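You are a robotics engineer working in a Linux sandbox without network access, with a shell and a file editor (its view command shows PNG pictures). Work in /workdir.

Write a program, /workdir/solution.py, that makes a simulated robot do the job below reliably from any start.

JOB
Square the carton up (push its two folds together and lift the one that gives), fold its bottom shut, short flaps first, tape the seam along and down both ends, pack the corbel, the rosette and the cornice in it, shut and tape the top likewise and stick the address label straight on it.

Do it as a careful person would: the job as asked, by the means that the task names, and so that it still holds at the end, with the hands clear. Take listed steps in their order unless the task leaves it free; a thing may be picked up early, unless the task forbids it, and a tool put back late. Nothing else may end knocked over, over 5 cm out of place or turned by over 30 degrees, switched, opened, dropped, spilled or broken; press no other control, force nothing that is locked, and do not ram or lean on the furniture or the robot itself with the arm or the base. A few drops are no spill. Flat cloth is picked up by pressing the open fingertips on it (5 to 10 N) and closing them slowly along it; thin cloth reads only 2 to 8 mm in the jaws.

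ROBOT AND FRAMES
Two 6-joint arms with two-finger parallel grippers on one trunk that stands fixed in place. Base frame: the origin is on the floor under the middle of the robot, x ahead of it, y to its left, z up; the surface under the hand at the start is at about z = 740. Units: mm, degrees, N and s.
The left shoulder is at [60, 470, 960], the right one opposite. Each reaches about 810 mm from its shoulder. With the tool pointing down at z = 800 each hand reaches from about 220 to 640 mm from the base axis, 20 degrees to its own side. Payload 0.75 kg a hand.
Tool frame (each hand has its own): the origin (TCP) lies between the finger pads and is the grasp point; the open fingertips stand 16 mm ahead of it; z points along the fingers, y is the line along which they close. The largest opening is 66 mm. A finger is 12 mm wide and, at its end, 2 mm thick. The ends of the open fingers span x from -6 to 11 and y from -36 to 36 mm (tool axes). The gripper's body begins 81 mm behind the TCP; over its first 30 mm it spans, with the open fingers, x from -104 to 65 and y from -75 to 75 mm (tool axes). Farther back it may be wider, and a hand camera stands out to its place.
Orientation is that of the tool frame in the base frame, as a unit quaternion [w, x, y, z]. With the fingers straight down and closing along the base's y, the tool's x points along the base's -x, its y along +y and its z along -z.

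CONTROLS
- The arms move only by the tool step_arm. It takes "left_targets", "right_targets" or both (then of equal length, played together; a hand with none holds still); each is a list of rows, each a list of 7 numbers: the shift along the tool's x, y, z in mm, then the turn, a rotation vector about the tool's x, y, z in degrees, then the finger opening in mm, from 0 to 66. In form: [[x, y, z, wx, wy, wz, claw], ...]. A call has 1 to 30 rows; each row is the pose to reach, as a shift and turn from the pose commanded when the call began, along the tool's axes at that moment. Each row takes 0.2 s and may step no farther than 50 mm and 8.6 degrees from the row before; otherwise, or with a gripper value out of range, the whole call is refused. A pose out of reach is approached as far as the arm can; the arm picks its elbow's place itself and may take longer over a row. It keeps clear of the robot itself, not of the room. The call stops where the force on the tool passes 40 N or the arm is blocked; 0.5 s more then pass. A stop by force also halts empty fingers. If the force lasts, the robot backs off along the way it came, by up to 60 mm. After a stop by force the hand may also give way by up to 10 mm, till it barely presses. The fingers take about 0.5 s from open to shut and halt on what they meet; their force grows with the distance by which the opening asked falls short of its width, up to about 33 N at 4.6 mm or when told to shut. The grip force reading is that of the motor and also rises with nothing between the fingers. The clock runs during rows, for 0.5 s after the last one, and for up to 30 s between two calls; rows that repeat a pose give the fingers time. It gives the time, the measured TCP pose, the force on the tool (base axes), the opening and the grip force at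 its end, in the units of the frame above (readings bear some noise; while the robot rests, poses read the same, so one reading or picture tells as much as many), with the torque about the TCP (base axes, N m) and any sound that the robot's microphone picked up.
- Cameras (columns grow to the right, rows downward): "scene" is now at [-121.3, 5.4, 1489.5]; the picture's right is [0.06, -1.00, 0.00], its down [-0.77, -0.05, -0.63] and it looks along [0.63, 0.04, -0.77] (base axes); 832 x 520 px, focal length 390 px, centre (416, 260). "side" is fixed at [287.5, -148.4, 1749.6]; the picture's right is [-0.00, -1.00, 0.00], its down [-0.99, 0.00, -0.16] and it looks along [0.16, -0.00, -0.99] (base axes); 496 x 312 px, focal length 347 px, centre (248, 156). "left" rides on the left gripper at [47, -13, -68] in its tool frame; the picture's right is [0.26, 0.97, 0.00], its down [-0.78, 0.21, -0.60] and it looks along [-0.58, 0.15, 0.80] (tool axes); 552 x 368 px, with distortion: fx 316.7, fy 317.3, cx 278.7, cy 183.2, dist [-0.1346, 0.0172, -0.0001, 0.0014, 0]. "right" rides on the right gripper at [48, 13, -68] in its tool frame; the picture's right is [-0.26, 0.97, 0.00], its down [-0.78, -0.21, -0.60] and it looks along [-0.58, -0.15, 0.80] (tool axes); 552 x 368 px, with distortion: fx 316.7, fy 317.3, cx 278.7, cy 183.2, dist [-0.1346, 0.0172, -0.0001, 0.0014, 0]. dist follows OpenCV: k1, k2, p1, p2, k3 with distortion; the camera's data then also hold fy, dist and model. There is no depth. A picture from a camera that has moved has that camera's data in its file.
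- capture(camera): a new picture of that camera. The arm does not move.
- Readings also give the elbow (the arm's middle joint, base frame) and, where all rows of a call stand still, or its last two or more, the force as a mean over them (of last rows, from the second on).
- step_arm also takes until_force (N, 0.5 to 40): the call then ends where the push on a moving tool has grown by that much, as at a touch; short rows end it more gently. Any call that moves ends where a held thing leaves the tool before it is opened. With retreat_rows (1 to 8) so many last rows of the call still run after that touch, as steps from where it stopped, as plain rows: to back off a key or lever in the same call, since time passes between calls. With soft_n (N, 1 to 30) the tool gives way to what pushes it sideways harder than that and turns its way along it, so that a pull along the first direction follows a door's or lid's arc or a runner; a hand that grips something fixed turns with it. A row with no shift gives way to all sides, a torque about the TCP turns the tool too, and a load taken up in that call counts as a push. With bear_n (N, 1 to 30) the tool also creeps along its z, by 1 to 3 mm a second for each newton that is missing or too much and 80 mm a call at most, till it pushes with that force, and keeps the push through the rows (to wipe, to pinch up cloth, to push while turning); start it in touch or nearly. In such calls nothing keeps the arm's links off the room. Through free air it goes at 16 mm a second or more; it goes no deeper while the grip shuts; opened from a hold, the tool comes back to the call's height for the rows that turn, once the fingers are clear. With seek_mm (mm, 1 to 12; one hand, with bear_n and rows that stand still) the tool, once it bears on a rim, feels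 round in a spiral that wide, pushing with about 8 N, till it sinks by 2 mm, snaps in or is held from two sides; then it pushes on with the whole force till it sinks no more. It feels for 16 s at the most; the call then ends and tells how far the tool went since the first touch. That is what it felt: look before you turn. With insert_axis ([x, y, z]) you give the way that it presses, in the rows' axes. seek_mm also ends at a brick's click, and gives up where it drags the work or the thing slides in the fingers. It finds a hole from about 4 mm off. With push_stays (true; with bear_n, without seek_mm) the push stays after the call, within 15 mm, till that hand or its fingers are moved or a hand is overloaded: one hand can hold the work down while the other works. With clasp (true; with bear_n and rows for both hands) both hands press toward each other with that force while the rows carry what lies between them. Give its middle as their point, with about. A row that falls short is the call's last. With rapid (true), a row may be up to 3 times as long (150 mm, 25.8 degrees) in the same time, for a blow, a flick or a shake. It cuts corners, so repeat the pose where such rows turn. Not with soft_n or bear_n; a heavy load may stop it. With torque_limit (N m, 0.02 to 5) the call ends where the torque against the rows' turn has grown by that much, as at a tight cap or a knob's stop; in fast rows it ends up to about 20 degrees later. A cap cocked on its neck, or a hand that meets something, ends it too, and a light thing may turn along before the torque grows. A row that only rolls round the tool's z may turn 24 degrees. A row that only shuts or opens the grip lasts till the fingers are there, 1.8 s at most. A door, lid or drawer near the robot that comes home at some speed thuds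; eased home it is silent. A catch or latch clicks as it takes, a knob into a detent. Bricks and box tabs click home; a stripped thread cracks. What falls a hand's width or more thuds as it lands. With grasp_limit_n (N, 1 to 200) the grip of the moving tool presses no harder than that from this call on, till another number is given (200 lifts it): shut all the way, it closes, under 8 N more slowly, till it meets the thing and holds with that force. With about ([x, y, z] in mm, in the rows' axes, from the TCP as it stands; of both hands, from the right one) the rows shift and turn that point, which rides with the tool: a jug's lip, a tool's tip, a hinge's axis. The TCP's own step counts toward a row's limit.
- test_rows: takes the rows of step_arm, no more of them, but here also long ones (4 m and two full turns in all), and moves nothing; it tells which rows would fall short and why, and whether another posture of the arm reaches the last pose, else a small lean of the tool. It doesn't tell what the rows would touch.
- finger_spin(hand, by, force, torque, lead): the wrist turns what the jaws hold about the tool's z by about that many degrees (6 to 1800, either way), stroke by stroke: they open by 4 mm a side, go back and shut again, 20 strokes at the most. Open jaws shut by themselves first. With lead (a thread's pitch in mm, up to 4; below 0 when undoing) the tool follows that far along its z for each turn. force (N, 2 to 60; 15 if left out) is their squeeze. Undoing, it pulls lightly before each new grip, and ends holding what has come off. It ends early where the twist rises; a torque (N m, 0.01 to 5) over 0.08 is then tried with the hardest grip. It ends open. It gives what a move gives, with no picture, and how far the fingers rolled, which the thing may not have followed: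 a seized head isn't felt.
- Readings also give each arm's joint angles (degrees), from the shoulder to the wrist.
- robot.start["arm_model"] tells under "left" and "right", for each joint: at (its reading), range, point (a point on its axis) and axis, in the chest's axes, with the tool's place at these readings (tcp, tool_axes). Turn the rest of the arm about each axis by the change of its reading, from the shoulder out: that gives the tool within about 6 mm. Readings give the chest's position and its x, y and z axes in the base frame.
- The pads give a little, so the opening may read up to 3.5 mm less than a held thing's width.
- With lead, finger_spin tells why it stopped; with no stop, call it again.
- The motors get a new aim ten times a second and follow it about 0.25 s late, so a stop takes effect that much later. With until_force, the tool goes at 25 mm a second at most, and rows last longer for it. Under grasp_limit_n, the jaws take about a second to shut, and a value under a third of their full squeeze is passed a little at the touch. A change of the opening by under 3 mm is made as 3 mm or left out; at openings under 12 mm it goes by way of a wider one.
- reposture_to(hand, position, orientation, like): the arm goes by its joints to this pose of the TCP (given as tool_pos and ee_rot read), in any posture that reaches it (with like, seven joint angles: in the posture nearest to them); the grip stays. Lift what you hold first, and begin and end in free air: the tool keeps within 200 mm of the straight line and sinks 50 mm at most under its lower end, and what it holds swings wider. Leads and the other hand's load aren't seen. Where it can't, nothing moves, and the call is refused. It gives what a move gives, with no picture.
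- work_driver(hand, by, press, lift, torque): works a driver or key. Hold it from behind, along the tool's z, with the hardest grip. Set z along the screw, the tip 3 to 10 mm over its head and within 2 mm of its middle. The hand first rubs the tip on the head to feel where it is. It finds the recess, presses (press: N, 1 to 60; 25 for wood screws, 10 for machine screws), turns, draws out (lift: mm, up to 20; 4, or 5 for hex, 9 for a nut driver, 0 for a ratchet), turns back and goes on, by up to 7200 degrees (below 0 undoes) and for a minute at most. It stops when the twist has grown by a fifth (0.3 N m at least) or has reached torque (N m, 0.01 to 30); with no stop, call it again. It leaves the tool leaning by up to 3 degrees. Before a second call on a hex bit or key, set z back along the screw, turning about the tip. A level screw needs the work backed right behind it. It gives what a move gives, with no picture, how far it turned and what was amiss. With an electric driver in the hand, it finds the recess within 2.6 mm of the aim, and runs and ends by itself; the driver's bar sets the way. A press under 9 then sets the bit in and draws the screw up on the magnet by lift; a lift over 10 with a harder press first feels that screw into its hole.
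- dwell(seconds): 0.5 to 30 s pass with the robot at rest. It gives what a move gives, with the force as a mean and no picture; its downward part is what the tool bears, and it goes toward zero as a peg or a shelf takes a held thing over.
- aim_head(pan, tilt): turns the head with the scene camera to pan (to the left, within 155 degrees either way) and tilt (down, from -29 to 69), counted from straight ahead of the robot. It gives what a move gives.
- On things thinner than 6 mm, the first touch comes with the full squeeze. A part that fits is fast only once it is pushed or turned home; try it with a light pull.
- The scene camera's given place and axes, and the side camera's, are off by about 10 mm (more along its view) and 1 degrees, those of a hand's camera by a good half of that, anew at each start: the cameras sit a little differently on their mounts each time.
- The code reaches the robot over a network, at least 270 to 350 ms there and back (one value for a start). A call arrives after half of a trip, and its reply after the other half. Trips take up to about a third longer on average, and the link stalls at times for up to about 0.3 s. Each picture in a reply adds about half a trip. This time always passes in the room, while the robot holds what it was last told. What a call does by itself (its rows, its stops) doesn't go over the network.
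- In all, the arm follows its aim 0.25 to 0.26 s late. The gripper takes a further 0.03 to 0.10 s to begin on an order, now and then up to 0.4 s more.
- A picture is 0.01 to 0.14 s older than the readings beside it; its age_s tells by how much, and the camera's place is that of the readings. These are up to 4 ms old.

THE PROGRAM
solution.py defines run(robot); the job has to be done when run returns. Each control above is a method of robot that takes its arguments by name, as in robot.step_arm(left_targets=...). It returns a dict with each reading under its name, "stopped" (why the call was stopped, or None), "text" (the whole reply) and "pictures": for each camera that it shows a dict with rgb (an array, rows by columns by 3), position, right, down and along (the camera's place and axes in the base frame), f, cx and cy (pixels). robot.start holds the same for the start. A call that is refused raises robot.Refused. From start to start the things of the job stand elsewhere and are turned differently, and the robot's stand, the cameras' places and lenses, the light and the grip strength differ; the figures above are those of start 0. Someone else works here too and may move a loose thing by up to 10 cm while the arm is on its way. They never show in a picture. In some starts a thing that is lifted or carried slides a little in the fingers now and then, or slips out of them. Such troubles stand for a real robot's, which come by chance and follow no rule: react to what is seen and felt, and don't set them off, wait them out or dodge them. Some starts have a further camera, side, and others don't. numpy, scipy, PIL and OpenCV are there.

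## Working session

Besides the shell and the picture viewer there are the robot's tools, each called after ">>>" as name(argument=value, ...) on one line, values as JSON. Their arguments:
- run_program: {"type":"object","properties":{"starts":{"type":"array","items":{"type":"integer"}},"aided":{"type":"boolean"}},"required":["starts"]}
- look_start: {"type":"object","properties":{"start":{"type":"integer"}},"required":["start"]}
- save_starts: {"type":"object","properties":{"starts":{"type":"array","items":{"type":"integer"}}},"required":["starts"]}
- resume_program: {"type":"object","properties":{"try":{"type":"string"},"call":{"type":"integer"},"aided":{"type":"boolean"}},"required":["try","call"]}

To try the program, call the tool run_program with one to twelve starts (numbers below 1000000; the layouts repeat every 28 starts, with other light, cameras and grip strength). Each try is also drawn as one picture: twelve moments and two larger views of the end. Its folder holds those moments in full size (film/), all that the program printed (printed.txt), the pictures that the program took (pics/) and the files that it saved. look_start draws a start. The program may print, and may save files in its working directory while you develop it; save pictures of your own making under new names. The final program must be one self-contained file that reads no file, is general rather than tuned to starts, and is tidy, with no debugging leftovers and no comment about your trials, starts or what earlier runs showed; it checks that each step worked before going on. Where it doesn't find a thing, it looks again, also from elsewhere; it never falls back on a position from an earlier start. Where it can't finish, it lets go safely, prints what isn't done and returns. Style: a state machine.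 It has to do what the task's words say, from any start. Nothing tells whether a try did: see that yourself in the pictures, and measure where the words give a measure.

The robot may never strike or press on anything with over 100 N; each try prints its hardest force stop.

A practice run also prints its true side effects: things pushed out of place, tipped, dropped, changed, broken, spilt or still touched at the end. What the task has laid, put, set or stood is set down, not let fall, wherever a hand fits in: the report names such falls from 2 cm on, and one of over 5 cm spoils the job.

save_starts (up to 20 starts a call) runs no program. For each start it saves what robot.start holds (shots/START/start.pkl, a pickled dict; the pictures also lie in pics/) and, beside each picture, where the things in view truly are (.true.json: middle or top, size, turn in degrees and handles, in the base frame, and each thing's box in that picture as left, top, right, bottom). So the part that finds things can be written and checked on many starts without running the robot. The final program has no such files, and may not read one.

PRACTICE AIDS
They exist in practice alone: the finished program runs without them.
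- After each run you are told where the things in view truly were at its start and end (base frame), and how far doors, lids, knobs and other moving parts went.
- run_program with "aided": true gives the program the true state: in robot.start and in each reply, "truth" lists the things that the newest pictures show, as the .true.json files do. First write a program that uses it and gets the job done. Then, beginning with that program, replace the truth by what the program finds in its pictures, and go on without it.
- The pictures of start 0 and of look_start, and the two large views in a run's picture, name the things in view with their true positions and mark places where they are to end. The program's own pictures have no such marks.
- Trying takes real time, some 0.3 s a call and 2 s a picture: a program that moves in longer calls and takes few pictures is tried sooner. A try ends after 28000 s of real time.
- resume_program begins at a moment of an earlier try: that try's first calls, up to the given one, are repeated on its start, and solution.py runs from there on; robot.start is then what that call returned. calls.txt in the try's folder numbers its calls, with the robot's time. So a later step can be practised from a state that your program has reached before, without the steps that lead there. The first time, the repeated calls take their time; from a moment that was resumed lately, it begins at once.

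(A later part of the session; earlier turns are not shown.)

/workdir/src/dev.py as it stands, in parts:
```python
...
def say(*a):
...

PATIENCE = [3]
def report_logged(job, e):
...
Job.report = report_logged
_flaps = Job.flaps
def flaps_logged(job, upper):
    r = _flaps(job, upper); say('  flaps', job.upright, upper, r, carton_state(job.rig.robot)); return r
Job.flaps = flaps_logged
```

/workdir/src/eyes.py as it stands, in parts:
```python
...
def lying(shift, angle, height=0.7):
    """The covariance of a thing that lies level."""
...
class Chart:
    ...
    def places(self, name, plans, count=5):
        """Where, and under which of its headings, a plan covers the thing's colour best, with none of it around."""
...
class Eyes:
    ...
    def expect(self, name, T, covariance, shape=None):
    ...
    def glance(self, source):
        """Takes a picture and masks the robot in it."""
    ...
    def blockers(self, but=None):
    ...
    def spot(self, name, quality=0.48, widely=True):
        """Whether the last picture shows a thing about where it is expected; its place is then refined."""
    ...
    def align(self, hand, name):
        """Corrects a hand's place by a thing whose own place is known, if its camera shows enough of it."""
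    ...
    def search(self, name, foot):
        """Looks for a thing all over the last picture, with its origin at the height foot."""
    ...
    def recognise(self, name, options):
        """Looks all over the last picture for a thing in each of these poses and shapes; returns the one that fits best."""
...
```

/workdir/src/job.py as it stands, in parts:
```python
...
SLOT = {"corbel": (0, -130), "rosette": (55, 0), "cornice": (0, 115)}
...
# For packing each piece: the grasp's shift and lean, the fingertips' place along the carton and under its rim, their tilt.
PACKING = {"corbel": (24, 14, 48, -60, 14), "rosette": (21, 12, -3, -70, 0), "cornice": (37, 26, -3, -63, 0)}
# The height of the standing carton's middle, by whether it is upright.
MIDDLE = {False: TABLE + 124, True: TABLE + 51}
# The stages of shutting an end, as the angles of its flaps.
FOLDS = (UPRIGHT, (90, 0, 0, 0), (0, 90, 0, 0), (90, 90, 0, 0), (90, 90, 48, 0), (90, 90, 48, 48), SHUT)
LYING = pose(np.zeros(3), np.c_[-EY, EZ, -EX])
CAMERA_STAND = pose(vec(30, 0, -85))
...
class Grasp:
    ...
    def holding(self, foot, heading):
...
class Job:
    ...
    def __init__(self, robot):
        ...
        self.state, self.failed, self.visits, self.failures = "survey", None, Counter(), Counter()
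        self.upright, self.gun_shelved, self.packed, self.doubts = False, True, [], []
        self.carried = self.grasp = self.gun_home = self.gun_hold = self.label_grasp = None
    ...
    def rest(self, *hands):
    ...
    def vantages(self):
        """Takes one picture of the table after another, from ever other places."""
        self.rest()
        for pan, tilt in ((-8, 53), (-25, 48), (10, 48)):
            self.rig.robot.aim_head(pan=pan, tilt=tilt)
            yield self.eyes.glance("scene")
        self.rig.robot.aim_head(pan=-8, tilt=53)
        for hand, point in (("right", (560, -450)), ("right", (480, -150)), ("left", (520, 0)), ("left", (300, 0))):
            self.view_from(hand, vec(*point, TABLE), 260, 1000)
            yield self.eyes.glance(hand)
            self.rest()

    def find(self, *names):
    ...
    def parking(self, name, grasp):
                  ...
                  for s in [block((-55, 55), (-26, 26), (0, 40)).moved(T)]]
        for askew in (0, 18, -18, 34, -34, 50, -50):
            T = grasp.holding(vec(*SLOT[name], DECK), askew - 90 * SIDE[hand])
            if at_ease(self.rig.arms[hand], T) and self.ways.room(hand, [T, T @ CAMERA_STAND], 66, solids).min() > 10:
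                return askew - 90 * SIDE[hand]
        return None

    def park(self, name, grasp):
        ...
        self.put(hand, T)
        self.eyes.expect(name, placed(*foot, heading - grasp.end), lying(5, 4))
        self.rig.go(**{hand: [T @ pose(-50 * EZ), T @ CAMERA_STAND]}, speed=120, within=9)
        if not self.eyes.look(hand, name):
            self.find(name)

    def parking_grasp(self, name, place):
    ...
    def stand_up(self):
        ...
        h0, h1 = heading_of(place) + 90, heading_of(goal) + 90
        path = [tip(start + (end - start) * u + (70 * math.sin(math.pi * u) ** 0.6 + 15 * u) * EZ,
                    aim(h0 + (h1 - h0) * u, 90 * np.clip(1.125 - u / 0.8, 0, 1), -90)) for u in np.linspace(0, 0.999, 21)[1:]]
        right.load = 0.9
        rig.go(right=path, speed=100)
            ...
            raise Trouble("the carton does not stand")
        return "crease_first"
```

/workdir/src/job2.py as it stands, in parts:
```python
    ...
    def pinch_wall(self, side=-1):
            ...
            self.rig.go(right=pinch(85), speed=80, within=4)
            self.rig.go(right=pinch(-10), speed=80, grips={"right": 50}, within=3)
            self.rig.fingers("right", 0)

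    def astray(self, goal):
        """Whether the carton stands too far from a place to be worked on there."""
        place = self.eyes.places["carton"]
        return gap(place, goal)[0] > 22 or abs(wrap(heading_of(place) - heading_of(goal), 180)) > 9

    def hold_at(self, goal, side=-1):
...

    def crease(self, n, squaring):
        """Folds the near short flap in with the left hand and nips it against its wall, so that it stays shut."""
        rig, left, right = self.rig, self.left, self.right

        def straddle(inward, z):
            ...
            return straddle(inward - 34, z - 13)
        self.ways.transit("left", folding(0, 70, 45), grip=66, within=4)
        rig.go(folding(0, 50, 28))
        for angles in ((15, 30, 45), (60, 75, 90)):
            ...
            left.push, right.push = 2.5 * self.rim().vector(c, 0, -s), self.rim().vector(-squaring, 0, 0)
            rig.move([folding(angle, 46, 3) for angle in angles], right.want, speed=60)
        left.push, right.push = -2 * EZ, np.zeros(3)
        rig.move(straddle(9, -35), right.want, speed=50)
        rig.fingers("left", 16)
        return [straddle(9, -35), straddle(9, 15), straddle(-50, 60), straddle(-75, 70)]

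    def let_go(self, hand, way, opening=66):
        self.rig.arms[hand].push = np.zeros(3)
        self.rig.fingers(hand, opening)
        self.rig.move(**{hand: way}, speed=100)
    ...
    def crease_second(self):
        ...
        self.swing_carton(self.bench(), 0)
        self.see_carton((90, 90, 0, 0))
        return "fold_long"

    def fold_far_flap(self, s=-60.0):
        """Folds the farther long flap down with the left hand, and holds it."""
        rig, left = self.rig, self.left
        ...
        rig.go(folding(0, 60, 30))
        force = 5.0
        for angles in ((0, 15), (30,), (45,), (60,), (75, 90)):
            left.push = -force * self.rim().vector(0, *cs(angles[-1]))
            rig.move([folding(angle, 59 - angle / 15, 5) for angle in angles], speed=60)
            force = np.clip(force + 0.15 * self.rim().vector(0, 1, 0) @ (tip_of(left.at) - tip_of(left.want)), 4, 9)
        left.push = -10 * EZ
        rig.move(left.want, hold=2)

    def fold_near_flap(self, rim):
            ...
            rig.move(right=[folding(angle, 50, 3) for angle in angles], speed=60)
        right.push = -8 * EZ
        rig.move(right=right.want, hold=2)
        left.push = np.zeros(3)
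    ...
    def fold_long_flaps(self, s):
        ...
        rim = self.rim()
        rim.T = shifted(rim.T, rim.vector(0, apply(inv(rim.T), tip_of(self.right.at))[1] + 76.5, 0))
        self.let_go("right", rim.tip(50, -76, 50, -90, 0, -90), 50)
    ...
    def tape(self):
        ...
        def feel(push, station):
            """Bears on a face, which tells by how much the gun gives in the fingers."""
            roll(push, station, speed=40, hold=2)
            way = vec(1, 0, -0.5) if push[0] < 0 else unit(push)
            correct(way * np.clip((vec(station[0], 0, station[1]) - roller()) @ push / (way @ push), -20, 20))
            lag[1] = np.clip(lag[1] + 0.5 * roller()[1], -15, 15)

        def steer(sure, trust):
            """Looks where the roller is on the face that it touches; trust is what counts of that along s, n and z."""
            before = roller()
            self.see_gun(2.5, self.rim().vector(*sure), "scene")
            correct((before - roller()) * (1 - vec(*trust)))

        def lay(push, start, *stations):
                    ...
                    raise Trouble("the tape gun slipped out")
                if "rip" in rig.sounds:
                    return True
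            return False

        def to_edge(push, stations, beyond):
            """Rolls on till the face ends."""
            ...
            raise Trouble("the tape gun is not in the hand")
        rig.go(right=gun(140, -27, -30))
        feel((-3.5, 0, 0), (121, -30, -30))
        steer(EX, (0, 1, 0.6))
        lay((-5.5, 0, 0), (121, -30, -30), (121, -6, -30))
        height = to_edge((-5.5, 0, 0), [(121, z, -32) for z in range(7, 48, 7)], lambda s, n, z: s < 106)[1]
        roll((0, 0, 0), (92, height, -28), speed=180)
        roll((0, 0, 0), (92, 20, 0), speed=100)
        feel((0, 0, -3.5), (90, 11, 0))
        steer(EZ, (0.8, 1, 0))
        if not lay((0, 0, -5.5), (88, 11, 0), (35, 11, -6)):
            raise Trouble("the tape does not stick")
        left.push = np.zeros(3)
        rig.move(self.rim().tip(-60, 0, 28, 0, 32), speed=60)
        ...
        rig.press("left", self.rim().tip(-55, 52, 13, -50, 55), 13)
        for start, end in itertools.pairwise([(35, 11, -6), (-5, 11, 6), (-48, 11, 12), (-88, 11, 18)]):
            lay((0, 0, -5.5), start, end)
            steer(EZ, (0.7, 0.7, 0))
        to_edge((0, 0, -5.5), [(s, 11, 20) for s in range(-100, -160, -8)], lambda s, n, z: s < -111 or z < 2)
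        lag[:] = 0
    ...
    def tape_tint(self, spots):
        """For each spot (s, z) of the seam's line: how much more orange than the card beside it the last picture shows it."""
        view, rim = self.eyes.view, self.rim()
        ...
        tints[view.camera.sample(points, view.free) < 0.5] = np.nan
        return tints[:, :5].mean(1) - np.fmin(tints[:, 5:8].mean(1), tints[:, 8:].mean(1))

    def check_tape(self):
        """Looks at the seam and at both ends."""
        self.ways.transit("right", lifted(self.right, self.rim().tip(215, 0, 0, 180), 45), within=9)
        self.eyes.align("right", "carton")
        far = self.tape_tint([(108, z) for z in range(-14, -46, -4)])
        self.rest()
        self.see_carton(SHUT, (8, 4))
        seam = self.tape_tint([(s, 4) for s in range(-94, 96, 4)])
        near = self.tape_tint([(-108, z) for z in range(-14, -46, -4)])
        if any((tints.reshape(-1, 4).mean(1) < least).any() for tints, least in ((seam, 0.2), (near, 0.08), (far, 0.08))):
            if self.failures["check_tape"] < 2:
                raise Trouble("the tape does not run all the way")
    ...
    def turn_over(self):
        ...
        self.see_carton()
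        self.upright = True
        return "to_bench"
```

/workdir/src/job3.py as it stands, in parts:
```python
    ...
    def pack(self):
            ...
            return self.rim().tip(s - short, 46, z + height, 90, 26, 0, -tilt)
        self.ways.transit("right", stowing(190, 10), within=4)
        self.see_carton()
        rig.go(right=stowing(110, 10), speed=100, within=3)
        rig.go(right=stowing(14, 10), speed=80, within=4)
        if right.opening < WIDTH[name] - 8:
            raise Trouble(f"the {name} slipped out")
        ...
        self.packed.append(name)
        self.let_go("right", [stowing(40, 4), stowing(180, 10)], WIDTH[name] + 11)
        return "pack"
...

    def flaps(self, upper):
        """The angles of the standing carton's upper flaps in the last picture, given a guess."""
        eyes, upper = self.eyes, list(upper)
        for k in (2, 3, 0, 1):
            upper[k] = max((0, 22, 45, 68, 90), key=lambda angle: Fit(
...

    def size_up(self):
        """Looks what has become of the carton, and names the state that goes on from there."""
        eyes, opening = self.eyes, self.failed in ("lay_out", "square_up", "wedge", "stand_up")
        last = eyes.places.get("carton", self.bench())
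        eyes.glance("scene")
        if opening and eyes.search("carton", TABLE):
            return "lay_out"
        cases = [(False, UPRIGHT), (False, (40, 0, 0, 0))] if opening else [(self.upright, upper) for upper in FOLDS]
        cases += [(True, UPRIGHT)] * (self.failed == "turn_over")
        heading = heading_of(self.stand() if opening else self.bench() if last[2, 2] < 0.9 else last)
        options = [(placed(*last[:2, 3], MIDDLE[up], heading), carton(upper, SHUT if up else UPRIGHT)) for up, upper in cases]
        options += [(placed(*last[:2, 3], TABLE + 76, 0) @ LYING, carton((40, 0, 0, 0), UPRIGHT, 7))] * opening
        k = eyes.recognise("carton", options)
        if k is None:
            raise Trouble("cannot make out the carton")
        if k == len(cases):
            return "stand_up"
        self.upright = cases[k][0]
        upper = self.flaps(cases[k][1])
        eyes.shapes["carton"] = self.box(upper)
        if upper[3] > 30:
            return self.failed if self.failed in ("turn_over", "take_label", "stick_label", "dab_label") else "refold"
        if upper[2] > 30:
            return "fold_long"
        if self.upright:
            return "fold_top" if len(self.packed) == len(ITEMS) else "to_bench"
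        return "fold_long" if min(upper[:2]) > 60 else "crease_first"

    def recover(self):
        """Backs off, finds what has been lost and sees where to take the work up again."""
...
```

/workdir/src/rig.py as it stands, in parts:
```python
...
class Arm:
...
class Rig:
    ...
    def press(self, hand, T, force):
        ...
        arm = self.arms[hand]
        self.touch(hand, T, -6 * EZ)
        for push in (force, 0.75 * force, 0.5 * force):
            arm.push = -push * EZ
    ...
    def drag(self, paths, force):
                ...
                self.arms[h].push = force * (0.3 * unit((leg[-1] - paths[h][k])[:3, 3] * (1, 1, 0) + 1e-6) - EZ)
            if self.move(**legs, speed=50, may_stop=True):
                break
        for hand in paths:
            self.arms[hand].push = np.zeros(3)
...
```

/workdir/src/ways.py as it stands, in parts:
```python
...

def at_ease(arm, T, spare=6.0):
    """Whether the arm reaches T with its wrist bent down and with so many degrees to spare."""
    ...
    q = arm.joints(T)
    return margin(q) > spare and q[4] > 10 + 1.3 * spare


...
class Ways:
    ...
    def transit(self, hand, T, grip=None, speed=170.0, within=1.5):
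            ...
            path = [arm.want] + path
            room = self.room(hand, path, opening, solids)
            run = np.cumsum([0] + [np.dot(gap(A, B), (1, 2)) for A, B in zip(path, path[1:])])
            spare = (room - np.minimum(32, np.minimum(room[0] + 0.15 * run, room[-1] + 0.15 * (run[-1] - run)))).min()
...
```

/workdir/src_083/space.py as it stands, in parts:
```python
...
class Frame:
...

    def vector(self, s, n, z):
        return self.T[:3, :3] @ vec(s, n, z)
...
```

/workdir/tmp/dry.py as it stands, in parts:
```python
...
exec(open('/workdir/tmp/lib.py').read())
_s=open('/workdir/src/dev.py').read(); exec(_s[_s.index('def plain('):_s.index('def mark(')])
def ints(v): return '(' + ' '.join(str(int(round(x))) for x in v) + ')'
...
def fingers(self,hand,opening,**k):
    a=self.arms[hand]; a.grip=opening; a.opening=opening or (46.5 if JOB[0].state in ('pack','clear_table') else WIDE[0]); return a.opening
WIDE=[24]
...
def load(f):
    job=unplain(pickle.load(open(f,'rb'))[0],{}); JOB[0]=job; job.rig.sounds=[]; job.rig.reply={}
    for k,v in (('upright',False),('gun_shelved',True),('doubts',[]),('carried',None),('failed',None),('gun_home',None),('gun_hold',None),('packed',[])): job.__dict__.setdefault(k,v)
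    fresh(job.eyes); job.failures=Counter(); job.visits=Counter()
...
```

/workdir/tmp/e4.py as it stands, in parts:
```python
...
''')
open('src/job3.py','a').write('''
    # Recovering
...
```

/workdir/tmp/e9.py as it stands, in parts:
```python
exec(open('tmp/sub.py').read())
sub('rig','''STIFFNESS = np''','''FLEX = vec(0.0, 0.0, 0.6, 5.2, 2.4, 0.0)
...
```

View /workdir/tmp/m1.png

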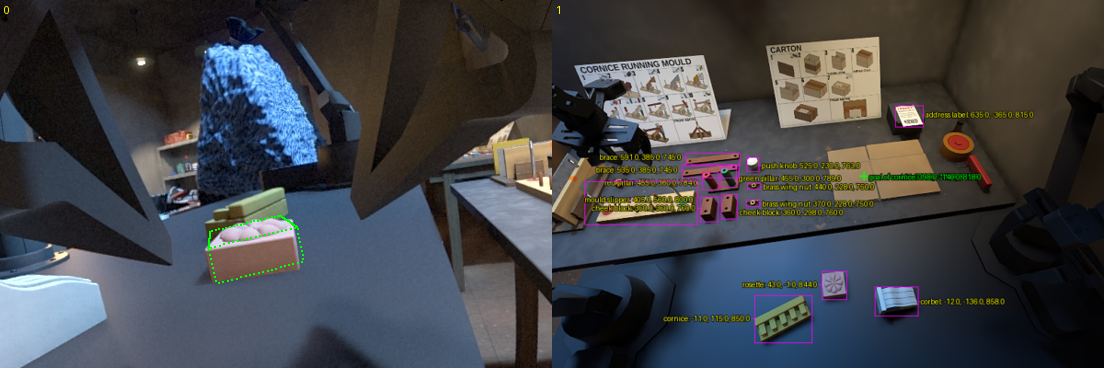

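```bash
cd /workdir; cat > tmp/e10.py <<'E'
exec(open('tmp/sub.py').read())
# drag goes on after a stop; press starts above the surface
sub('rig', '''        self.touch(hand, T, -6 * EZ)
        for push in (force, 0.75 * force, 0.5 * force):''', '''        self.touch(hand, raised(T, 3), -6 * EZ, 15)
        for push in (force, 0.75 * force, 0.5 * force):''')
sub('rig', '''            if self.move(**legs, speed=50, may_stop=True):
                break
''', '''            if self.move(**legs, speed=50, may_stop=True):
                force *= 0.75
''')
# parking
sub('job', '''        self.eyes.expect(name, placed(*foot, heading - grasp.end), lying(5, 4))
        self.rig.go(**{hand: [T @ pose(-50 * EZ), T @ CAMERA_STAND]}, speed=120, within=9)
        if not self.eyes.look(hand, name):
            self.find(name)
''', '''        self.eyes.expect(name, placed(*foot, heading - grasp.end), lying(6, 4 + 0.6 * abs(grasp.askew)))
        self.rig.go(**{hand: [T @ pose(-50 * EZ), T @ CAMERA_STAND]}, speed=120, within=9)
        self.eyes.look(hand, name)
''')
sub('job', '''        for askew in (0, 18, -18, 34, -34, 50, -50):
            T = grasp.holding(vec(*SLOT[name], DECK), askew - 90 * SIDE[hand])
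            if at_ease(self.rig.arms[hand], T) and self.ways.room(hand, [T, T @ CAMERA_STAND], 66, solids).min() > 10:
                return askew - 90 * SIDE[hand]
''', '''        for askew in (0, 18, -18, 34, -34, 50, -50, 66, -66):
            T = grasp.holding(vec(*SLOT[name], DECK), askew - 90 * SIDE[hand])
            poses = [T, T @ CAMERA_STAND, raised(T @ CAMERA_STAND, 100)]
            if all(at_ease(self.rig.arms[hand], P) for P in poses) and self.ways.room(hand, poses, 66, solids).min() > 10:
                return askew - 90 * SIDE[hand]
''')
sub('ways', '''    return margin(q) > spare and q[4] > 10 + 1.3 * spare
''', '''    return margin(q) > spare and q[4] > 10 + 1.3 * spare and elbow_room(arm.hand, q) > 20
''')
sub('ways', '''def at_ease(arm, T, spare=6.0):''', '''def elbow_room(hand, q):
    """How much farther the elbow may go outward before it comes near a side wall."""
    return 590 - abs(forward(hand, q)[1][2][1])


def at_ease(arm, T, spare=6.0):''')
sub('ways', '''            room = self.room(hand, path, opening, solids)
''', '''            elbow = [elbow_room(hand, q) + 15 for q in arm.follow(path[1:], arm.q_want)[1]]
            room = np.minimum(self.room(hand, path, opening, solids), np.resize(elbow, len(path)))
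''')
# stand up within reach
sub('job', '''        path = [tip(start + (end - start) * u + (70 * math.sin(math.pi * u) ** 0.6 + 15 * u) * EZ,
                    aim(h0 + (h1 - h0) * u, 90 * np.clip(1.125 - u / 0.8, 0, 1), -90)) for u in np.linspace(0, 0.999, 21)[1:]]
''', '''        path = [lifted(right, tip(start + (end - start) * u, aim(h0 + (h1 - h0) * u, 90 * np.clip(1.125 - u / 0.8, 0, 1), -90)),
                       70 * math.sin(math.pi * u) ** 0.6 + 15 * u) for u in np.linspace(0, 0.999, 21)[1:]]
''')
# pinch depth, crease checks
sub('job2', '''            self.rig.go(right=pinch(-10), speed=80, grips={"right": 50}, within=3)
            self.rig.fingers("right", 0)
''', '''            self.rig.go(right=pinch(-10), speed=80, grips={"right": 50}, within=3)
        elif self.rim().local(tip_of(self.right.at))[2] > -6:
            self.right.push = np.zeros(3)
            self.rig.fingers("right", 20)
            self.rig.go(right=raised(self.right.at, -10 - self.rim().local(tip_of(self.right.at))[2]), speed=60, within=3)
        if self.right.grip and self.rig.fingers("right", 0) > 9:
            raise Trouble("the fingers do not pinch the wall")
''')
sub('space', '''    def vector(self, s, n, z):''', '''    def local(self, point):
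        return apply(inv(self.T), point)

    def vector(self, s, n, z):''')
sub('job2', '''    def crease(self, n, squaring):
        """Folds the near short flap in with the left hand and nips it against its wall, so that it stays shut."""
        rig, left, right = self.rig, self.left, self.right
''', '''    def spread(self, side):
        """Bends a long flap outward with the left hand, so that the short flaps pass it."""
        def finger(n, z):
            return self.rim().tip(-55, side * n, z, 0, 20)
        self.ways.transit("left", finger(30, 105), grip=0, within=4)
        self.rig.go(finger(35, 55), within=4)
        self.left.push = self.rim().vector(0, 4 * side, 0)
        self.rig.move(finger(96, 50), speed=50, hold=1)
        self.left.push = np.zeros(3)
        self.rig.move([finger(50, 55), finger(40, 105)], speed=80)

    def crease(self, n, squaring):
        """Folds the near short flap in with the left hand and nips it against its wall, so that it stays shut."""
        rig, left, right = self.rig, self.left, self.right
''')
sub('job2', '''        self.ways.transit("left", folding(0, 70, 45), grip=66, within=4)
''', '''        if self.flaps_bent:
            self.spread(-np.sign(self.rim().local(tip_of(right.at))[1]))
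        self.flaps_bent = True
        self.ways.transit("left", folding(0, 70, 45), grip=66, within=4)
''')
sub('job2', '''            rig.move([folding(angle, 46, 3) for angle in angles], right.want, speed=60)
        left.push, right.push = -2 * EZ, np.zeros(3)
        rig.move(straddle(9, -35), right.want, speed=50)
        rig.fingers("left", 16)
        return [straddle(9, -35), straddle(9, 15), straddle(-50, 60), straddle(-75, 70)]
''', '''            rig.move([folding(angle, 46, 3) for angle in angles], right.want, speed=60)
            if gap(left.at, left.want)[0] > 20:
                raise Trouble("the short flap jams")
        left.push, right.push = -2 * EZ, np.zeros(3)
        rig.move(straddle(9, -35), right.want, speed=50)
        rig.fingers("left", 16)
        self.flaps_bent = False
        return [straddle(9, -35), straddle(9, 15), straddle(-45, 70), straddle(-85, 110)]
''')
sub('job2', '''        self.see_carton((90, 90, 0, 0))
        return "fold_long"
''', '''        self.see_carton((90, 90, 0, 0))
        if min(self.flaps((90, 90, 0, 0), (0, 1))[:2]) < 60:
            raise Trouble("a short flap has not stayed down")
        return "fold_long"
''')
sub('job2', '''        force = 5.0
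        for angles in ((0, 15), (30,), (45,), (60,), (75, 90)):
            left.push = -force * self.rim().vector(0, *cs(angles[-1]))
            rig.move([folding(angle, 59 - angle / 15, 5) for angle in angles], speed=60)
            force = np.clip(force + 0.15 * self.rim().vector(0, 1, 0) @ (tip_of(left.at) - tip_of(left.want)), 4, 9)
        left.push = -10 * EZ
''', '''        force, self.flaps_bent = 5.0, True
        for angles in ((0, 15), (30,), (45,), (60,), (75, 90)):
            way = -self.rim().vector(0, *cs(angles[-1]))
            for again in range(4):
                left.push = force * way
                rig.move([folding(angle, 61 - angle / 11, 5) for angle in angles[-1 if again else 0:]], speed=60, hold=min(again, 1))
                lag = way @ (tip_of(left.want) - tip_of(left.at))
                force = np.clip(force + 0.15 * lag, 4, 12)
                if lag < 12:
                    break
            else:
                raise Trouble("the long flap jams")
        left.push, self.flaps_bent = -10 * EZ, False
''')
sub('job2', "rim.vector(0, apply(inv(rim.T), tip_of(self.right.at))[1] + 76.5, 0)", "rim.vector(0, rim.local(tip_of(self.right.at))[1] + 76.5, 0)")
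sub('job', 'self.upright, self.gun_shelved, self.packed, self.doubts = False, True, [], []', 'self.upright, self.flaps_bent, self.gun_shelved, self.packed, self.doubts = False, False, True, [], []')
sub('job3', '''    def flaps(self, upper):
        """The angles of the standing carton's upper flaps in the last picture, given a guess."""
        eyes, upper = self.eyes, list(upper)
        for k in (2, 3, 0, 1):''', '''    def flaps(self, upper, which=(2, 3, 0, 1)):
        """The angles of the standing carton's upper flaps in the last picture, given a guess."""
        eyes, upper = self.eyes, list(upper)
        for k in which:''')
sub('job3', '''        return "fold_long" if min(upper[:2]) > 60 else "crease_first"
''', '''        return "crease_first"
''')
sub('dev', '''def flaps_logged(job, upper):
    r = _flaps(job, upper);''', '''def flaps_logged(job, upper, *a):
    r = _flaps(job, upper, *a);''')
# packing
sub('job', '''PACKING = {"corbel": (24, 14, 48, -60, 14), "rosette": (21, 12, -3, -70, 0), "cornice": (37, 26, -3, -63, 0)}''',
 '''PACKING = {"corbel": (24, 14, 52, -60, 14), "rosette": (21, 12, -6, -70, 0), "cornice": (37, 26, -1, -63, 0)}''')
sub('job3', '''        self.ways.transit("right", stowing(190, 10), within=4)
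        self.see_carton()
        rig.go(right=stowing(110, 10), speed=100, within=3)
        rig.go(right=stowing(14, 10), speed=80, within=4)
''', '''        self.ways.transit("right", stowing(190, 14), within=4)
        self.see_carton()
        rig.go(right=stowing(110, 14), speed=100, within=3)
        rig.go(right=stowing(55, 14), speed=80, within=4)
        rig.move(right=stowing(14, 14), speed=60)
''')
sub('job3', "stowing(40, 4), stowing(180, 10)]", "stowing(40, 6), stowing(180, 14)]")
# taping
sub('job2', '''            roll(push, station, speed=40, hold=2)
            way = vec(1, 0, -0.5) if push[0] < 0 else unit(push)
            correct(way * np.clip((vec(station[0], 0, station[1]) - roller()) @ push / (way @ push), -20, 20))
            lag[1] = np.clip(lag[1] + 0.5 * roller()[1], -15, 15)
''', '''            way = vec(1, 0, -0.5) if push[0] < 0 else unit(push)
            for _ in range(3):
                roll(push, station, speed=40, hold=2)
                given = (roller() - vec(station[0], 0, station[1])) @ push / (way @ push)
                correct(-way * np.clip(given, -20, 20))
                if given * (way @ unit(push)) < 4:
                    break
            lag[1] = np.clip(lag[1] + 0.5 * roller()[1], -15, 15)
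''')
sub('job2', '''        def to_edge(push, stations, beyond):''', '''        def on_top(s, z=11):
            return s, z, np.interp(s, (-88, -48, -5, 35, 88), (18, 12, 6, -6, 0))

        def lay_seam(start, end):
            """Rolls along the seam in stretches; before each, a roller that has strayed is lifted back onto the seam."""
            for _ in range(math.ceil((start - end) / 45) + 2):
                lay((0, 0, -5.5), on_top(start), on_top(max(start - 55, end)))
                steer(EZ, (0.75, 0.85, 0))
                start, aside = roller()[:2]
                if abs(aside) > 7:
                    roll((0, 0, 0), on_top(start + 6, 19), speed=60, hold=1)
                    start += 6
                if start < end + 18:
                    return start
            raise Trouble("the roller does not roll along")

        def to_edge(push, stations, beyond):''')
sub('job2', '''        rig.go(right=gun(140, -27, -30))
        feel((-3.5, 0, 0), (121, -30, -30))
        steer(EX, (0, 1, 0.6))
        lay((-5.5, 0, 0), (121, -30, -30), (121, -6, -30))
''', '''        rig.go(right=gun(140, -38, -30))
        feel((-3.5, 0, 0), (121, -41, -30))
        steer(EX, (0, 1, 0.6))
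        lay((-5.5, 0, 0), (121, -41, -30), (121, -6, -30))
''')
sub('job2', '''        roll((0, 0, 0), (92, height, -28), speed=180)
        roll((0, 0, 0), (92, 20, 0), speed=100)
        feel((0, 0, -3.5), (90, 11, 0))
        steer(EZ, (0.8, 1, 0))
        if not lay((0, 0, -5.5), (88, 11, 0), (35, 11, -6)):
            raise Trouble("the tape does not stick")
''', '''        roll((0, 0, 0), (95, height, -28), speed=180)
        roll((0, 0, 0), on_top(99, 20), speed=100)
        feel((0, 0, -3.5), on_top(99))
        steer(EZ, (0.8, 1, 0))
        reached = lay_seam(97, 38)
''')
sub('job2', '''        for start, end in itertools.pairwise([(35, 11, -6), (-5, 11, 6), (-48, 11, 12), (-88, 11, 18)]):
            lay((0, 0, -5.5), start, end)
            steer(EZ, (0.7, 0.7, 0))
''', '''        lay_seam(reached, -92)
''')
sub('job2', '''                if "rip" in rig.sounds:
                    return True
            return False
''', '''                if "rip" in rig.sounds:
                    break
''')
sub('job2', '''        self.ways.transit("right", lifted(self.right, self.rim().tip(215, 0, 0, 180), 45), within=9)
        self.eyes.align("right", "carton")
        far = self.tape_tint([(108, z) for z in range(-14, -46, -4)])
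        self.rest()
        self.see_carton(SHUT, (8, 4))
        seam = self.tape_tint([(s, 4) for s in range(-94, 96, 4)])
        near = self.tape_tint([(-108, z) for z in range(-14, -46, -4)])
        if any((tints.reshape(-1, 4).mean(1) < least).any() for tints, least in ((seam, 0.2), (near, 0.08), (far, 0.08))):
''', '''        self.rest()
        self.see_carton(SHUT, (8, 4))
        gaps = self.tape_tint([(s, 4) for s in range(-94, 96, 4)]) < 0.2
        for hand, end in (("right", 1), ("left", -1)):
            self.ways.transit(hand, lifted(self.rig.arms[hand], self.rim().tip(205 * end, 0, 0, 90 + 90 * end), 45), within=9)
            self.eyes.align(hand, "carton")
            gaps = np.r_[gaps, self.tape_tint([(108 * end, z) for z in range(-10, -42, -4)]) < 0.08]
            self.rest(hand)
        if gaps.any():
''')
sub('job2', '''        """For each spot (s, z) of the seam's line: how much more orange than the card beside it the last picture shows it."""''',
 '''        """For each four spots (s, z) of the seam's line: how much more orange than the card beside it the last picture shows them."""''')
sub('job2', '''        return tints[:, :5].mean(1) - np.fmin(tints[:, 5:8].mean(1), tints[:, 8:].mean(1))
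''', '''        return (tints[:, :5].mean(1) - np.fmin(tints[:, 5:8].mean(1), tints[:, 8:].mean(1))).reshape(-1, 4).mean(1)
''')
sub('dev', '''PATIENCE = [3]''', '''_tint = Job.tape_tint
def tint_logged(job, spots):
    r = _tint(job, spots); say('  tint', job.eyes.source, ' '.join(f'{100*x:.0f}' for x in r)); return r
Job.tape_tint = tint_logged
PATIENCE = [3]''')
E
python3 tmp/e10.py && cat tmp/w10.py | head -40; cd tmp; sed -i 's/^TT=Job.tape_tint; .*/TT=Job.tape_tint; Job.tape_tint=lambda self,spots: np.ones(len(spots)); FL=Job.flaps; Job.flaps=lambda self,u,*a: list(u)/' dry.py; sed -i "s/('upright',False),/('upright',False),('flaps_bent',False),/" dry.py
```

```text
from w8 import *
import time
Rig.read=lambda *a:None
def synth(k, base='/workdir/runs/080_start0/mark_0013.pkl'):
    job=load(base); T=truth(k)
    for h in SIDE: job.eyes.errors[h]=np.zeros(6); job.rig.arms[h].correct(np.zeros(6),np.zeros(6))
    job.ways.edge={0:240,15:240,23:240,26:240,27:240,1:290,8:290,14:290,22:340}.get(k,190); job.ways.back=job.ways.edge+465
    for n in ITEMS:
        t=T.get(n)
        if t: job.eyes.places[n]=placed(*t['centre'][:2],740,t['yaw']); job.ways.back=max(job.ways.back,t['centre'][0]+70)
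        else: job.eyes.places[n]=placed(*SLOT[n],DECK,90)
    t=T.get('carton')
    if t: job.eyes.places['carton']=placed(*(vec(*t['centre'][:2])+75*vec(*cs(t['yaw']))),740,t['yaw']+90)
    else: job.eyes.places['carton']=placed(job.ways.edge+200,-215,740,0)
    t=T['address label']; job.eyes.places['label']=placed(*t['centre'][:2],815,t['yaw'])
    t=T.get('red tape gun')
    job.eyes.places['gun']=job.gun_home=pose(vec(*t['centre'][:2],769),turn(EZ,t['yaw']))@pose(vec(140.5,-49.5,0)) if t else placed(713,-528,769,14) if k==22 else placed(job.ways.edge+348,-565,769,2)
    return job
def take(self,name,g):
    print('  take',name,g.hand,'sh',g.shift,'a',g.askew,'l',g.lean,'t',g.tilt,end=';') if self.state=='clear_table' and (g.cost>3) else 0; return _take(self,name,g)
_take=Job.take; Job.take=take
_dn=Job.shove
def dn(self,name): print('  SHOVE',name,end=';'); return _dn(self,name)
Job.shove=dn
if __name__=='__main__':
  for k in map(int,sys.argv[2:]) if len(sys.argv)>2 else range(28):
    t=time.time(); print('###',k,end=' '); job=synth(k); VERB[0]=int(os.environ.get('V',0)); run(job,sys.argv[1]); print(f'{time.time()-t:.0f}s')
```

```bash
cd /workdir/tmp; sed -i "s/else WIDE\[0\])/else WIDE[0] if JOB[0].state in ('tape','recover') else 3)/" dry.py; (V=1 python3 w10.py done 22 9 15 2>&1 | cut -c1-170 | tail -40) & cat > t4.py <<'E'
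exec(open('/workdir/tmp/g4.py').read())
import time
exec(open('/workdir/tmp/lib.py').read())   # undo the stubs
for f,up,g in (('083_start3/eye_0220',0,(90,90,0,0)),('083_start12/eye_0307',0,(90,90,0,0)),('083_start14/eye_0201',0,(90,90,0,0)),('083_start6/eye_0481',1,(90,90,0,0)),('083_start22/eye_0466',1,(90,90,0,0))):
    e,t=eye(f'/workdir/runs/{f}.pkl'); e.spot('carton'); j=object.__new__(Job); j.eyes=e; j.upright=bool(up); t0=time.time()
    print(f,j.flaps(g,(0,1)),[t[f'carton {w} {"top" if up else "bottom"} flap']['now'] for w in('left','right','front','back')],f'{time.time()-t0:.1f}s')
for k in (1,14,3,12,6,22,9,10,11,13,15):
    L=open(f'/workdir/runs/083_start{k}/log.txt').read().split('\n'); i=[n for n,l in enumerate(L) if 'TROUBLE' in l]
    failed=L[i[0]].split()[2]; n=int(L[i[1]].split()[1]); fs=[f for f in sorted(glob.glob(f'/workdir/runs/083_start{k}/eye_*.pkl')) if int(L[i[0]].split()[1])<int(f[-8:-4])<n]
    if not fs: print(k,'none'); continue
    e,t=eye(fs[-1]); job=load(sorted(glob.glob(f'/workdir/runs/083_start{k}/mark_0*.pkl'))[-1]); e.rig=job.rig; job.eyes=e; e.glance=lambda s:None; job.failed=failed; t0=time.time()
    _f=Job.flaps; job.flaps=lambda u,*a: (lambda r: (print('  flaps',u,r,end=' '),r)[1])(_f(job,u,*a))
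    try: r=job.size_up()
    except Trouble as x: r=x
    P=e.places.get('carton',np.eye(4)); print(k,failed,'->',r,ints(P[:3,3]),f'h{heading_of(P):.0f} {time.time()-t0:.0f}s',[l[10:110] for l in L if l.startswith('  end')][1])
E
python3 t4.py 2>&1 | cut -c1-250; wait
```

```text
### 22   take cornice left sh 0 a 0 l 38 t 0;   ! r 19 tip (558 -455 1010) st580 q4 65 m2 other222 body197 tape:1946
26s
### 9   take cornice left sh -34 a 0 l 38 t 0;   ! r 22 tip (410 -537 973) st563 q4 107 m2 other359 body157 tape:1978 put_gun_back:1985
   ! r 23 tip (398 -263 1043) st569 q4 106 m2 other211 body75 stick_label:2191 rest:1297
29s
### 15   take corbel right sh -14 a -14 l 46 t -6;   ! r 22 tip (463 -538 973) st573 q4 112 m0 other502 body197 tape:1978 put_gun_back:1985
   ! r 26 tip (523 -423 991) st573 q4 102 m0 other143 body221 tape:1946
   ! r 20 tip (463 -538 973) st573 q4 105 m0 other522 body201 tape:1978 put_gun_back:1985
36s
083_start3/eye_0220 [68, 22, 0, 0] [104.2, 1.4, 3.7, -0.6] 1.4s
083_start12/eye_0307 [0, 0, 0, 0] [103.7, 1.4, 6.5, 1.3] 1.2s
083_start14/eye_0201 [68, 0, 0, 0] [84.1, 103.0, -1.4, -1.5] 1.5s
083_start6/eye_0481 [68, 45, 0, 0] [101.6, 67.5, 0.2, 0.2] 1.3s
083_start22/eye_0466 [90, 22, 0, 0] [101.4, 96.2, 0.2, -0.8] 1.4s
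  flaps (90, 90, 90, 90) [90, 90, 90, 90] 1 check_tape -> refold (370 -134 791) h-40 16s c(335 -195 790) y140.0 t90 L=88? b[90? 90? 90? 90?] t[90 98? 90 90?] 
  flaps (90, 90, 90, 90) [90, 90, 90, 90] 14 check_tape -> refold (389 -130 864) h-39 20s c(427 -68 864) y141.0 t90 L=87? b[90 91? 90? 90] t[0? -0? -6? 2?] 
  flaps (0, 90, 0, 0) [0, 90, 90, 0] 3 fold_long -> fold_long (365 -151 864) h-35 19s c(411 -86 864) y146.0 t90 L=87? b[104? 1? 18? 1] t[0? -0? -1? 1?] 
  flaps (90, 90, 90, 90) [0, 90, 90, 90] 12 fold_long -> refold (352 -142 864) h-32 19s c(396 -84 864) y148.0 t90 L=87? b[102? 1? 19? 1] t[0? 0? -1? 1?] 
  flaps (90, 90, 90, 90) [68, 90, 0, 90] 6 fold_top -> refold (388 -147 791) h-24 15s c(361 -213 790) y156.0 t90 L=91? b[90? 90? 90? 90?] t[60? 67? 2 1?] 
  flaps (90, 90, 0, 0) [22, 90, 90, 0] 22 fold_top -> fold_long (425 -134 791) h-29 13s c(388 -196 790) y152.0 t90 L=90? b[90? 90? 90? 90?] t[70 96? 1 9?] 
9 stand_up -> cannot make out the carton (0 0 0) h0 6s c(386 -195 745) y-55.0 t2 L=77? b[37? -0 -7? -0] t[0? -0? 0? 0?] 
10 wedge -> cannot make out the carton (0 0 0) h0 6s c(516 4 743) y-90.0 t1 L=51? b[8? 1? -3? 0?] t[0? 0? 1? 0?] 
11 square_up -> cannot make out the carton (0 0 0) h0 6s c(410 21 742) y-89.0 t0 L=40? b[0? 0? 0? 0?] t[0? -0? 0? 0?] 
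13 stand_up -> cannot make out the carton (0 0 0) h0 6s c(358 -44 743) y-73.0 t2 L=81? b[36? 0? -4? -22?] t[0? -1? 1? 0?] 
15 none
```

```bash
cd /workdir; cat > tmp/e11.py <<'E'
exec(open('tmp/sub.py').read())
s=open('src/job3.py').read()
a=s.index('    def flaps(self'); b=s.index('    def recover(self')
s=s[:a]+'''    def size_up(self):
        """Looks what has become of the carton, and names the state that goes on from there."""
        eyes, opening = self.eyes, self.failed in ("lay_out", "square_up", "wedge", "stand_up")
        last = eyes.places.get("carton", self.bench())
        eyes.glance("scene")
        if opening and eyes.search("carton", TABLE):
            return "lay_out"
        cases = [(self.upright, upper) for upper in FOLDS[self.folded]] + [(True, UPRIGHT)] * (self.failed == "turn_over")
        heading = heading_of(self.stand() if opening else last)
        options = [(placed(*last[:2, 3], MIDDLE[up], heading), carton(upper, SHUT if up else UPRIGHT)) for up, upper in cases]
        options += [(placed(*last[:2, 3], TABLE + 76, 0) @ LYING, carton((40, 0, 0, 0), UPRIGHT, 7))] * opening
        k = eyes.recognise("carton", options)
        if k is None:
            raise Trouble("cannot make out the carton")
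        if k == len(cases):
            return "stand_up"
        if cases[k][0] != self.upright:
            self.upright, self.folded = True, 0
        if self.folded == 2:
            return self.failed if self.failed in ("turn_over", "take_label", "stick_label", "dab_label") else "refold"
        if self.folded == 1:
            return "fold_long"
        if self.upright:
            return "fold_top" if len(self.packed) == len(ITEMS) else "to_bench"
        return "crease_first"

'''+s[b:]
open('src/job3.py','w').write(s)
sub('job','''# The stages of shutting an end, as the angles of its flaps.
FOLDS = (UPRIGHT, (90, 0, 0, 0), (0, 90, 0, 0), (90, 90, 0, 0), (90, 90, 48, 0), (90, 90, 48, 48), SHUT)''',
'''# The angles that the flaps of an end may have, by how many of its long flaps have been folded.
FOLDS = ((UPRIGHT, (90, 0, 0, 0), (0, 90, 0, 0), (90, 90, 0, 0)), ((90, 90, 48, 0),), ((90, 90, 48, 48), SHUT))''')
sub('job','self.upright, self.flaps_bent, self.gun_shelved, self.packed, self.doubts = False, False, True, [], []','''self.upright, self.folded, self.flaps_bent, self.gun_shelved = False, 0, False, True
        self.packed, self.doubts = [], []''')
sub('job2','''        if min(self.flaps((90, 90, 0, 0), (0, 1))[:2]) < 60:
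            raise Trouble("a short flap has not stayed down")
''','')
sub('job2','''        left.push, self.flaps_bent = -10 * EZ, False
''','''        left.push, self.folded, self.flaps_bent = -10 * EZ, max(self.folded, 1), False
''')
sub('job2','''        right.push = -8 * EZ
''','''        right.push, self.folded = -8 * EZ, 2
''')
sub('job2','''        self.upright = True
''','''        self.upright, self.folded = True, 0
''')
s=open('src/dev.py').read(); s=s[:s.index('_flaps = Job.flaps')]; open('src/dev.py','w').write(s)
E
python3 tmp/e11.py; cd tmp; sed -i 's/; FL=Job.flaps; Job.flaps=.*//' dry.py;  sed -i "s/('upright',False),/('upright',False),('folded',0),/" dry.py; sed -n '/^class Chart/,/def places/p' ../src/eyes.py | head -50; cat > t5.py <<'E'
exec(open('/workdir/tmp/g4.py').read())
exec(open('/workdir/tmp/lib.py').read())
ims=[]
for k in (9,13,10,11):
    L=open(f'/workdir/runs/083_start{k}/log.txt').read().split('\n'); i=[n for n,l in enumerate(L) if 'TROUBLE' in l]
    n=int(L[i[1]].split()[1]); fs=[f for f in sorted(glob.glob(f'/workdir/runs/083_start{k}/eye_*.pkl')) if int(L[i[0]].split()[1])<int(f[-8:-4])<n]
    e,t=eye(fs[-1]); c=t['carton']; a=t['carton left wall']['now']
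    flat=placed(*(vec(*c['centre'][:2])+75*vec(*cs(c['yaw']))),740,c['yaw']+90); T=flat@pose(vec(0,75-76.5*cs(a)[0],76.5*cs(a)[1]))@LYING; sh=carton((40 if a>70 else 0,0,0,0),UPRIGHT,90-a)
    f=Fit(e.view,sh,T,lying(5,3,3),e.blockers('carton'),1000); print(k,ints(T[:3,3]),f'q{f.quality:.2f} n{f.count:.0f} s{f.score:.2f}',ints(f.twist),fs[-1][-12:],e.source, e.places.get('carton',np.eye(4))[:3,3])
    ims.append(draw(e,sh,[T],[(0,255,0)]).crop((280,120,640,380)))
mont(ims,'m1.png',4,0.85)
E
python3 t5.py
```

```text
class Chart:
    """A level of the work area as a view shows it from above, in colours that count from the table's."""

    STEP = 4.0

    def __init__(self, view, z, blockers):
        self.xs, self.ys = np.arange(-40.0, 800.0, self.STEP), np.arange(-720.0, 300.0, self.STEP)
        self.points = np.stack([*np.meshgrid(self.xs, self.ys, indexing="ij"), np.full((len(self.xs), len(self.ys)), z)], -1)
        camera, eye = view.camera, view.camera.T[:3, 3]
        rays = self.points.reshape(-1, 3) - eye
        clear = (nearest(blockers, eye, rays) > 1) & (rays @ camera.T[:3, 2] > 0.5 * np.linalg.norm(rays, axis=1))
        self.seen = (camera.sample(self.points, view.free) > 0.5) & clear.reshape(self.points.shape[:2])
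        tints = camera.sample(self.points, view.log) @ np.float32([[1 / 3, 1, 0], [1 / 3, -1, 1], [1 / 3, 0, -1]])
        x, y = self.points[..., 0], self.points[..., 1]
        table = tints[self.seen & (x > 300) & (x < 660) & (y > -250)]
        table = table if len(table) > 50 else tints.reshape(-1, 3)
        usual = np.median(table[table[:, 2] <= np.percentile(table[:, 2], 40)], axis=0)
        for _ in range(4):
            usual = np.average(table, 0, np.exp(-0.5 * (((table - usual) / (0.4, 0.08, 0.1)) ** 2).sum(1)) + 1e-12)
        self.tints = tints - usual

    def likeness(self, name):
        return np.max([np.exp(-0.3 * (((self.tints - m) / s) ** 2).sum(-1)) for m, s in TINTS[name]], axis=0)

    def near_edge(self):
        """Where the table begins: a step in brightness all along it, or else under the robot's deck."""
        seen = self.seen[6:] & self.seen[:-6] & (self.ys > -600)
        step = self.tints[6:, :, 0] - self.tints[:-6, :, 0]
        rise = [np.percentile(s[k], 35) if k.sum() > 40 and x < 420 else 0.0 for x, s, k in zip(self.xs[3:], step, seen)]
        return self.xs[3 + np.argmax(np.convolve(rise, np.ones(5), "same"))] if max(rise) > 0.35 else 190.0

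    def places(self, name, plans, count=5):
9 (396 -209 815) q0.55 n116 s0.54 (-1 -4 4 0 0 1) eye_0185.pkl scene [443. -22. 817.]
13 (361 -55 816) q0.59 n119 s0.56 (5 -5 5 0 0 0) eye_0185.pkl scene [433. -62. 817.]
10 (516 -44 800) q0.71 n123 s0.70 (0 7 1 0 0 1) eye_0181.pkl scene [431. -59. 817.]
11 (411 -38 789) q0.80 n158 s0.78 (8 4 5 0 0 1) eye_0148.pkl scene [425. -55. 816.]
```

View /workdir/tmp/m1.png

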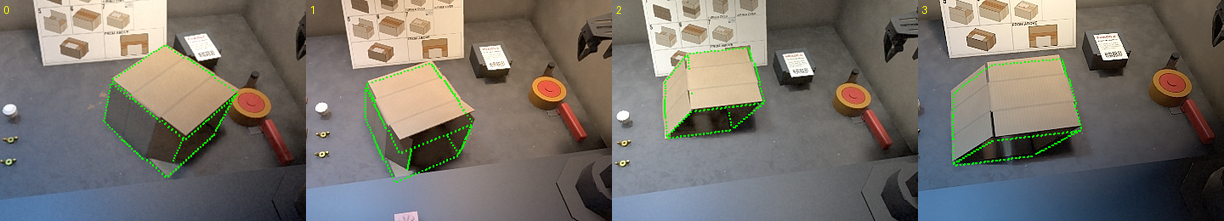

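```bash
cd /workdir; sed -n '/    def places/,/yield self.xs/p' src/eyes.py; sed -n '/^class Fit/,$p' src/fit.py
```

```text
    def places(self, name, plans, count=5):
        """Where, and under which of its headings, a plan covers the thing's colour best, with none of it around."""
        like, headings, scores = np.float32((self.likeness(name) - 0.3) * self.seen), list(plans), []
        for patches in plans.values():
            half = int(np.abs(np.vstack(patches)[:, :2]).max() / self.STEP) + 7
            plan = np.zeros((2 * half + 1,) * 2, np.uint8)
            for corners in patches:
                cv2.fillConvexPoly(plan, cv2.convexHull(np.int32(np.rint(corners[:, 1::-1] / self.STEP)) + half), 1)
            ring = cv2.dilate(plan, np.ones((11, 11), np.uint8)) - cv2.dilate(plan, np.ones((3, 3), np.uint8))
            inside, around_it = [cv2.filter2D(image, -1, np.float32(k / k.sum()), borderType=cv2.BORDER_CONSTANT)
                                 for image, k in ((like, plan), (np.maximum(like, 0), ring))]
            scores.append(inside - 0.8 * around_it)
        best, turned = np.max(scores, axis=0), np.argmax(scores, axis=0)
        for _ in range(count):
            i, j = np.unravel_index(np.argmax(best), best.shape)
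            if best[i, j] > 0.03:
                yield self.xs[i], self.ys[j], headings[turned[i, j]], float(best[i, j])
class Fit:
    """Where a shape appears in a view, given a guess and the covariance of the twist by which that is off."""

    def __init__(self, view, shape, guess, spread, blockers=(), draws=3000):
        self.view, self.shape, self.guess, self.spread = view, shape, guess, spread
        self.twist, self.known, self.quality, self.count, self.score = np.zeros(6), np.zeros((6, 6)), 0.0, 0.0, 0.0
        for width, share in ((1.3, 1.0), (0.5, 0.4)):
            self.outline = Outline(view.camera, shape, nudged(guess, self.twist), blockers)
            if len(self.outline.local) > 5:
                starts = self.search(int(draws * share), width) + [self.twist]
                self.score, self.twist, self.known, self.quality, self.count = max(map(self.refine, starts), key=lambda r: r[0])
        self.T = nudged(guess, self.twist)

    def search(self, draws, width):
        """A few different twists that lay the outline on edges of the picture."""
        rng, root = np.random.default_rng(0), np.linalg.cholesky(self.spread)
        z, z0 = rng.normal(size=(draws, 6)) * width, np.linalg.solve(root, self.twist)
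        for reach, jitter in ((7, 0.3), (5, 0.15), (3, 0.0)):
            score = self.view.scores(self.outline, self.shape.paint, z @ root.T, reach) - 0.004 * ((z + z0) ** 2).sum(1)
            z = z[np.argsort(-score)[:max(1, draws // 40)]]
            if jitter:
                z = np.vstack([z] + [z + rng.normal(size=z.shape) * jitter * width * f for f in np.linspace(0.2, 1, 20)])
        starts = []
        for twist in z @ root.T + self.twist:
            if len(starts) < 2 and all(np.abs(self.outline.flow @ (twist - t)).mean() > 3 for t in starts):
                starts.append(twist)
        return starts

    def refine(self, twist):
        o, prior = self.outline, np.linalg.inv(self.spread)
        for reach in (6, 4, 3, 2):
            o.place(nudged(self.guess, twist))
            offset, strength, shows = self.view.edges(o, self.shape, reach)
            J, change = np.einsum("ni,nij->nj", o.normal, o.flow), np.zeros(6)
            for scale in (0.6, 0.4, 0.3):
                miss = offset - J @ change
                w = o.weight * strength / (1 + (miss / (scale * reach)) ** 2) ** 2
                w *= min(1.0, 40.0 / (w.sum() + 1e-6))
                known = J.T @ (J * w[:, None])
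                change = np.linalg.solve(known + prior, J.T @ (w * offset) - prior @ twist)
            twist = twist + change
        found = (o.weight * strength * np.exp(-((offset - J @ change) / 1.3) ** 2)).sum()
        shown = (o.weight * shows).sum()
        score = (found + 0.3 * (o.weight.sum() - shown)) / o.weight.sum() - 0.004 * twist @ prior @ twist
        return score, twist, known, found / max(shown, 1.0), found
```

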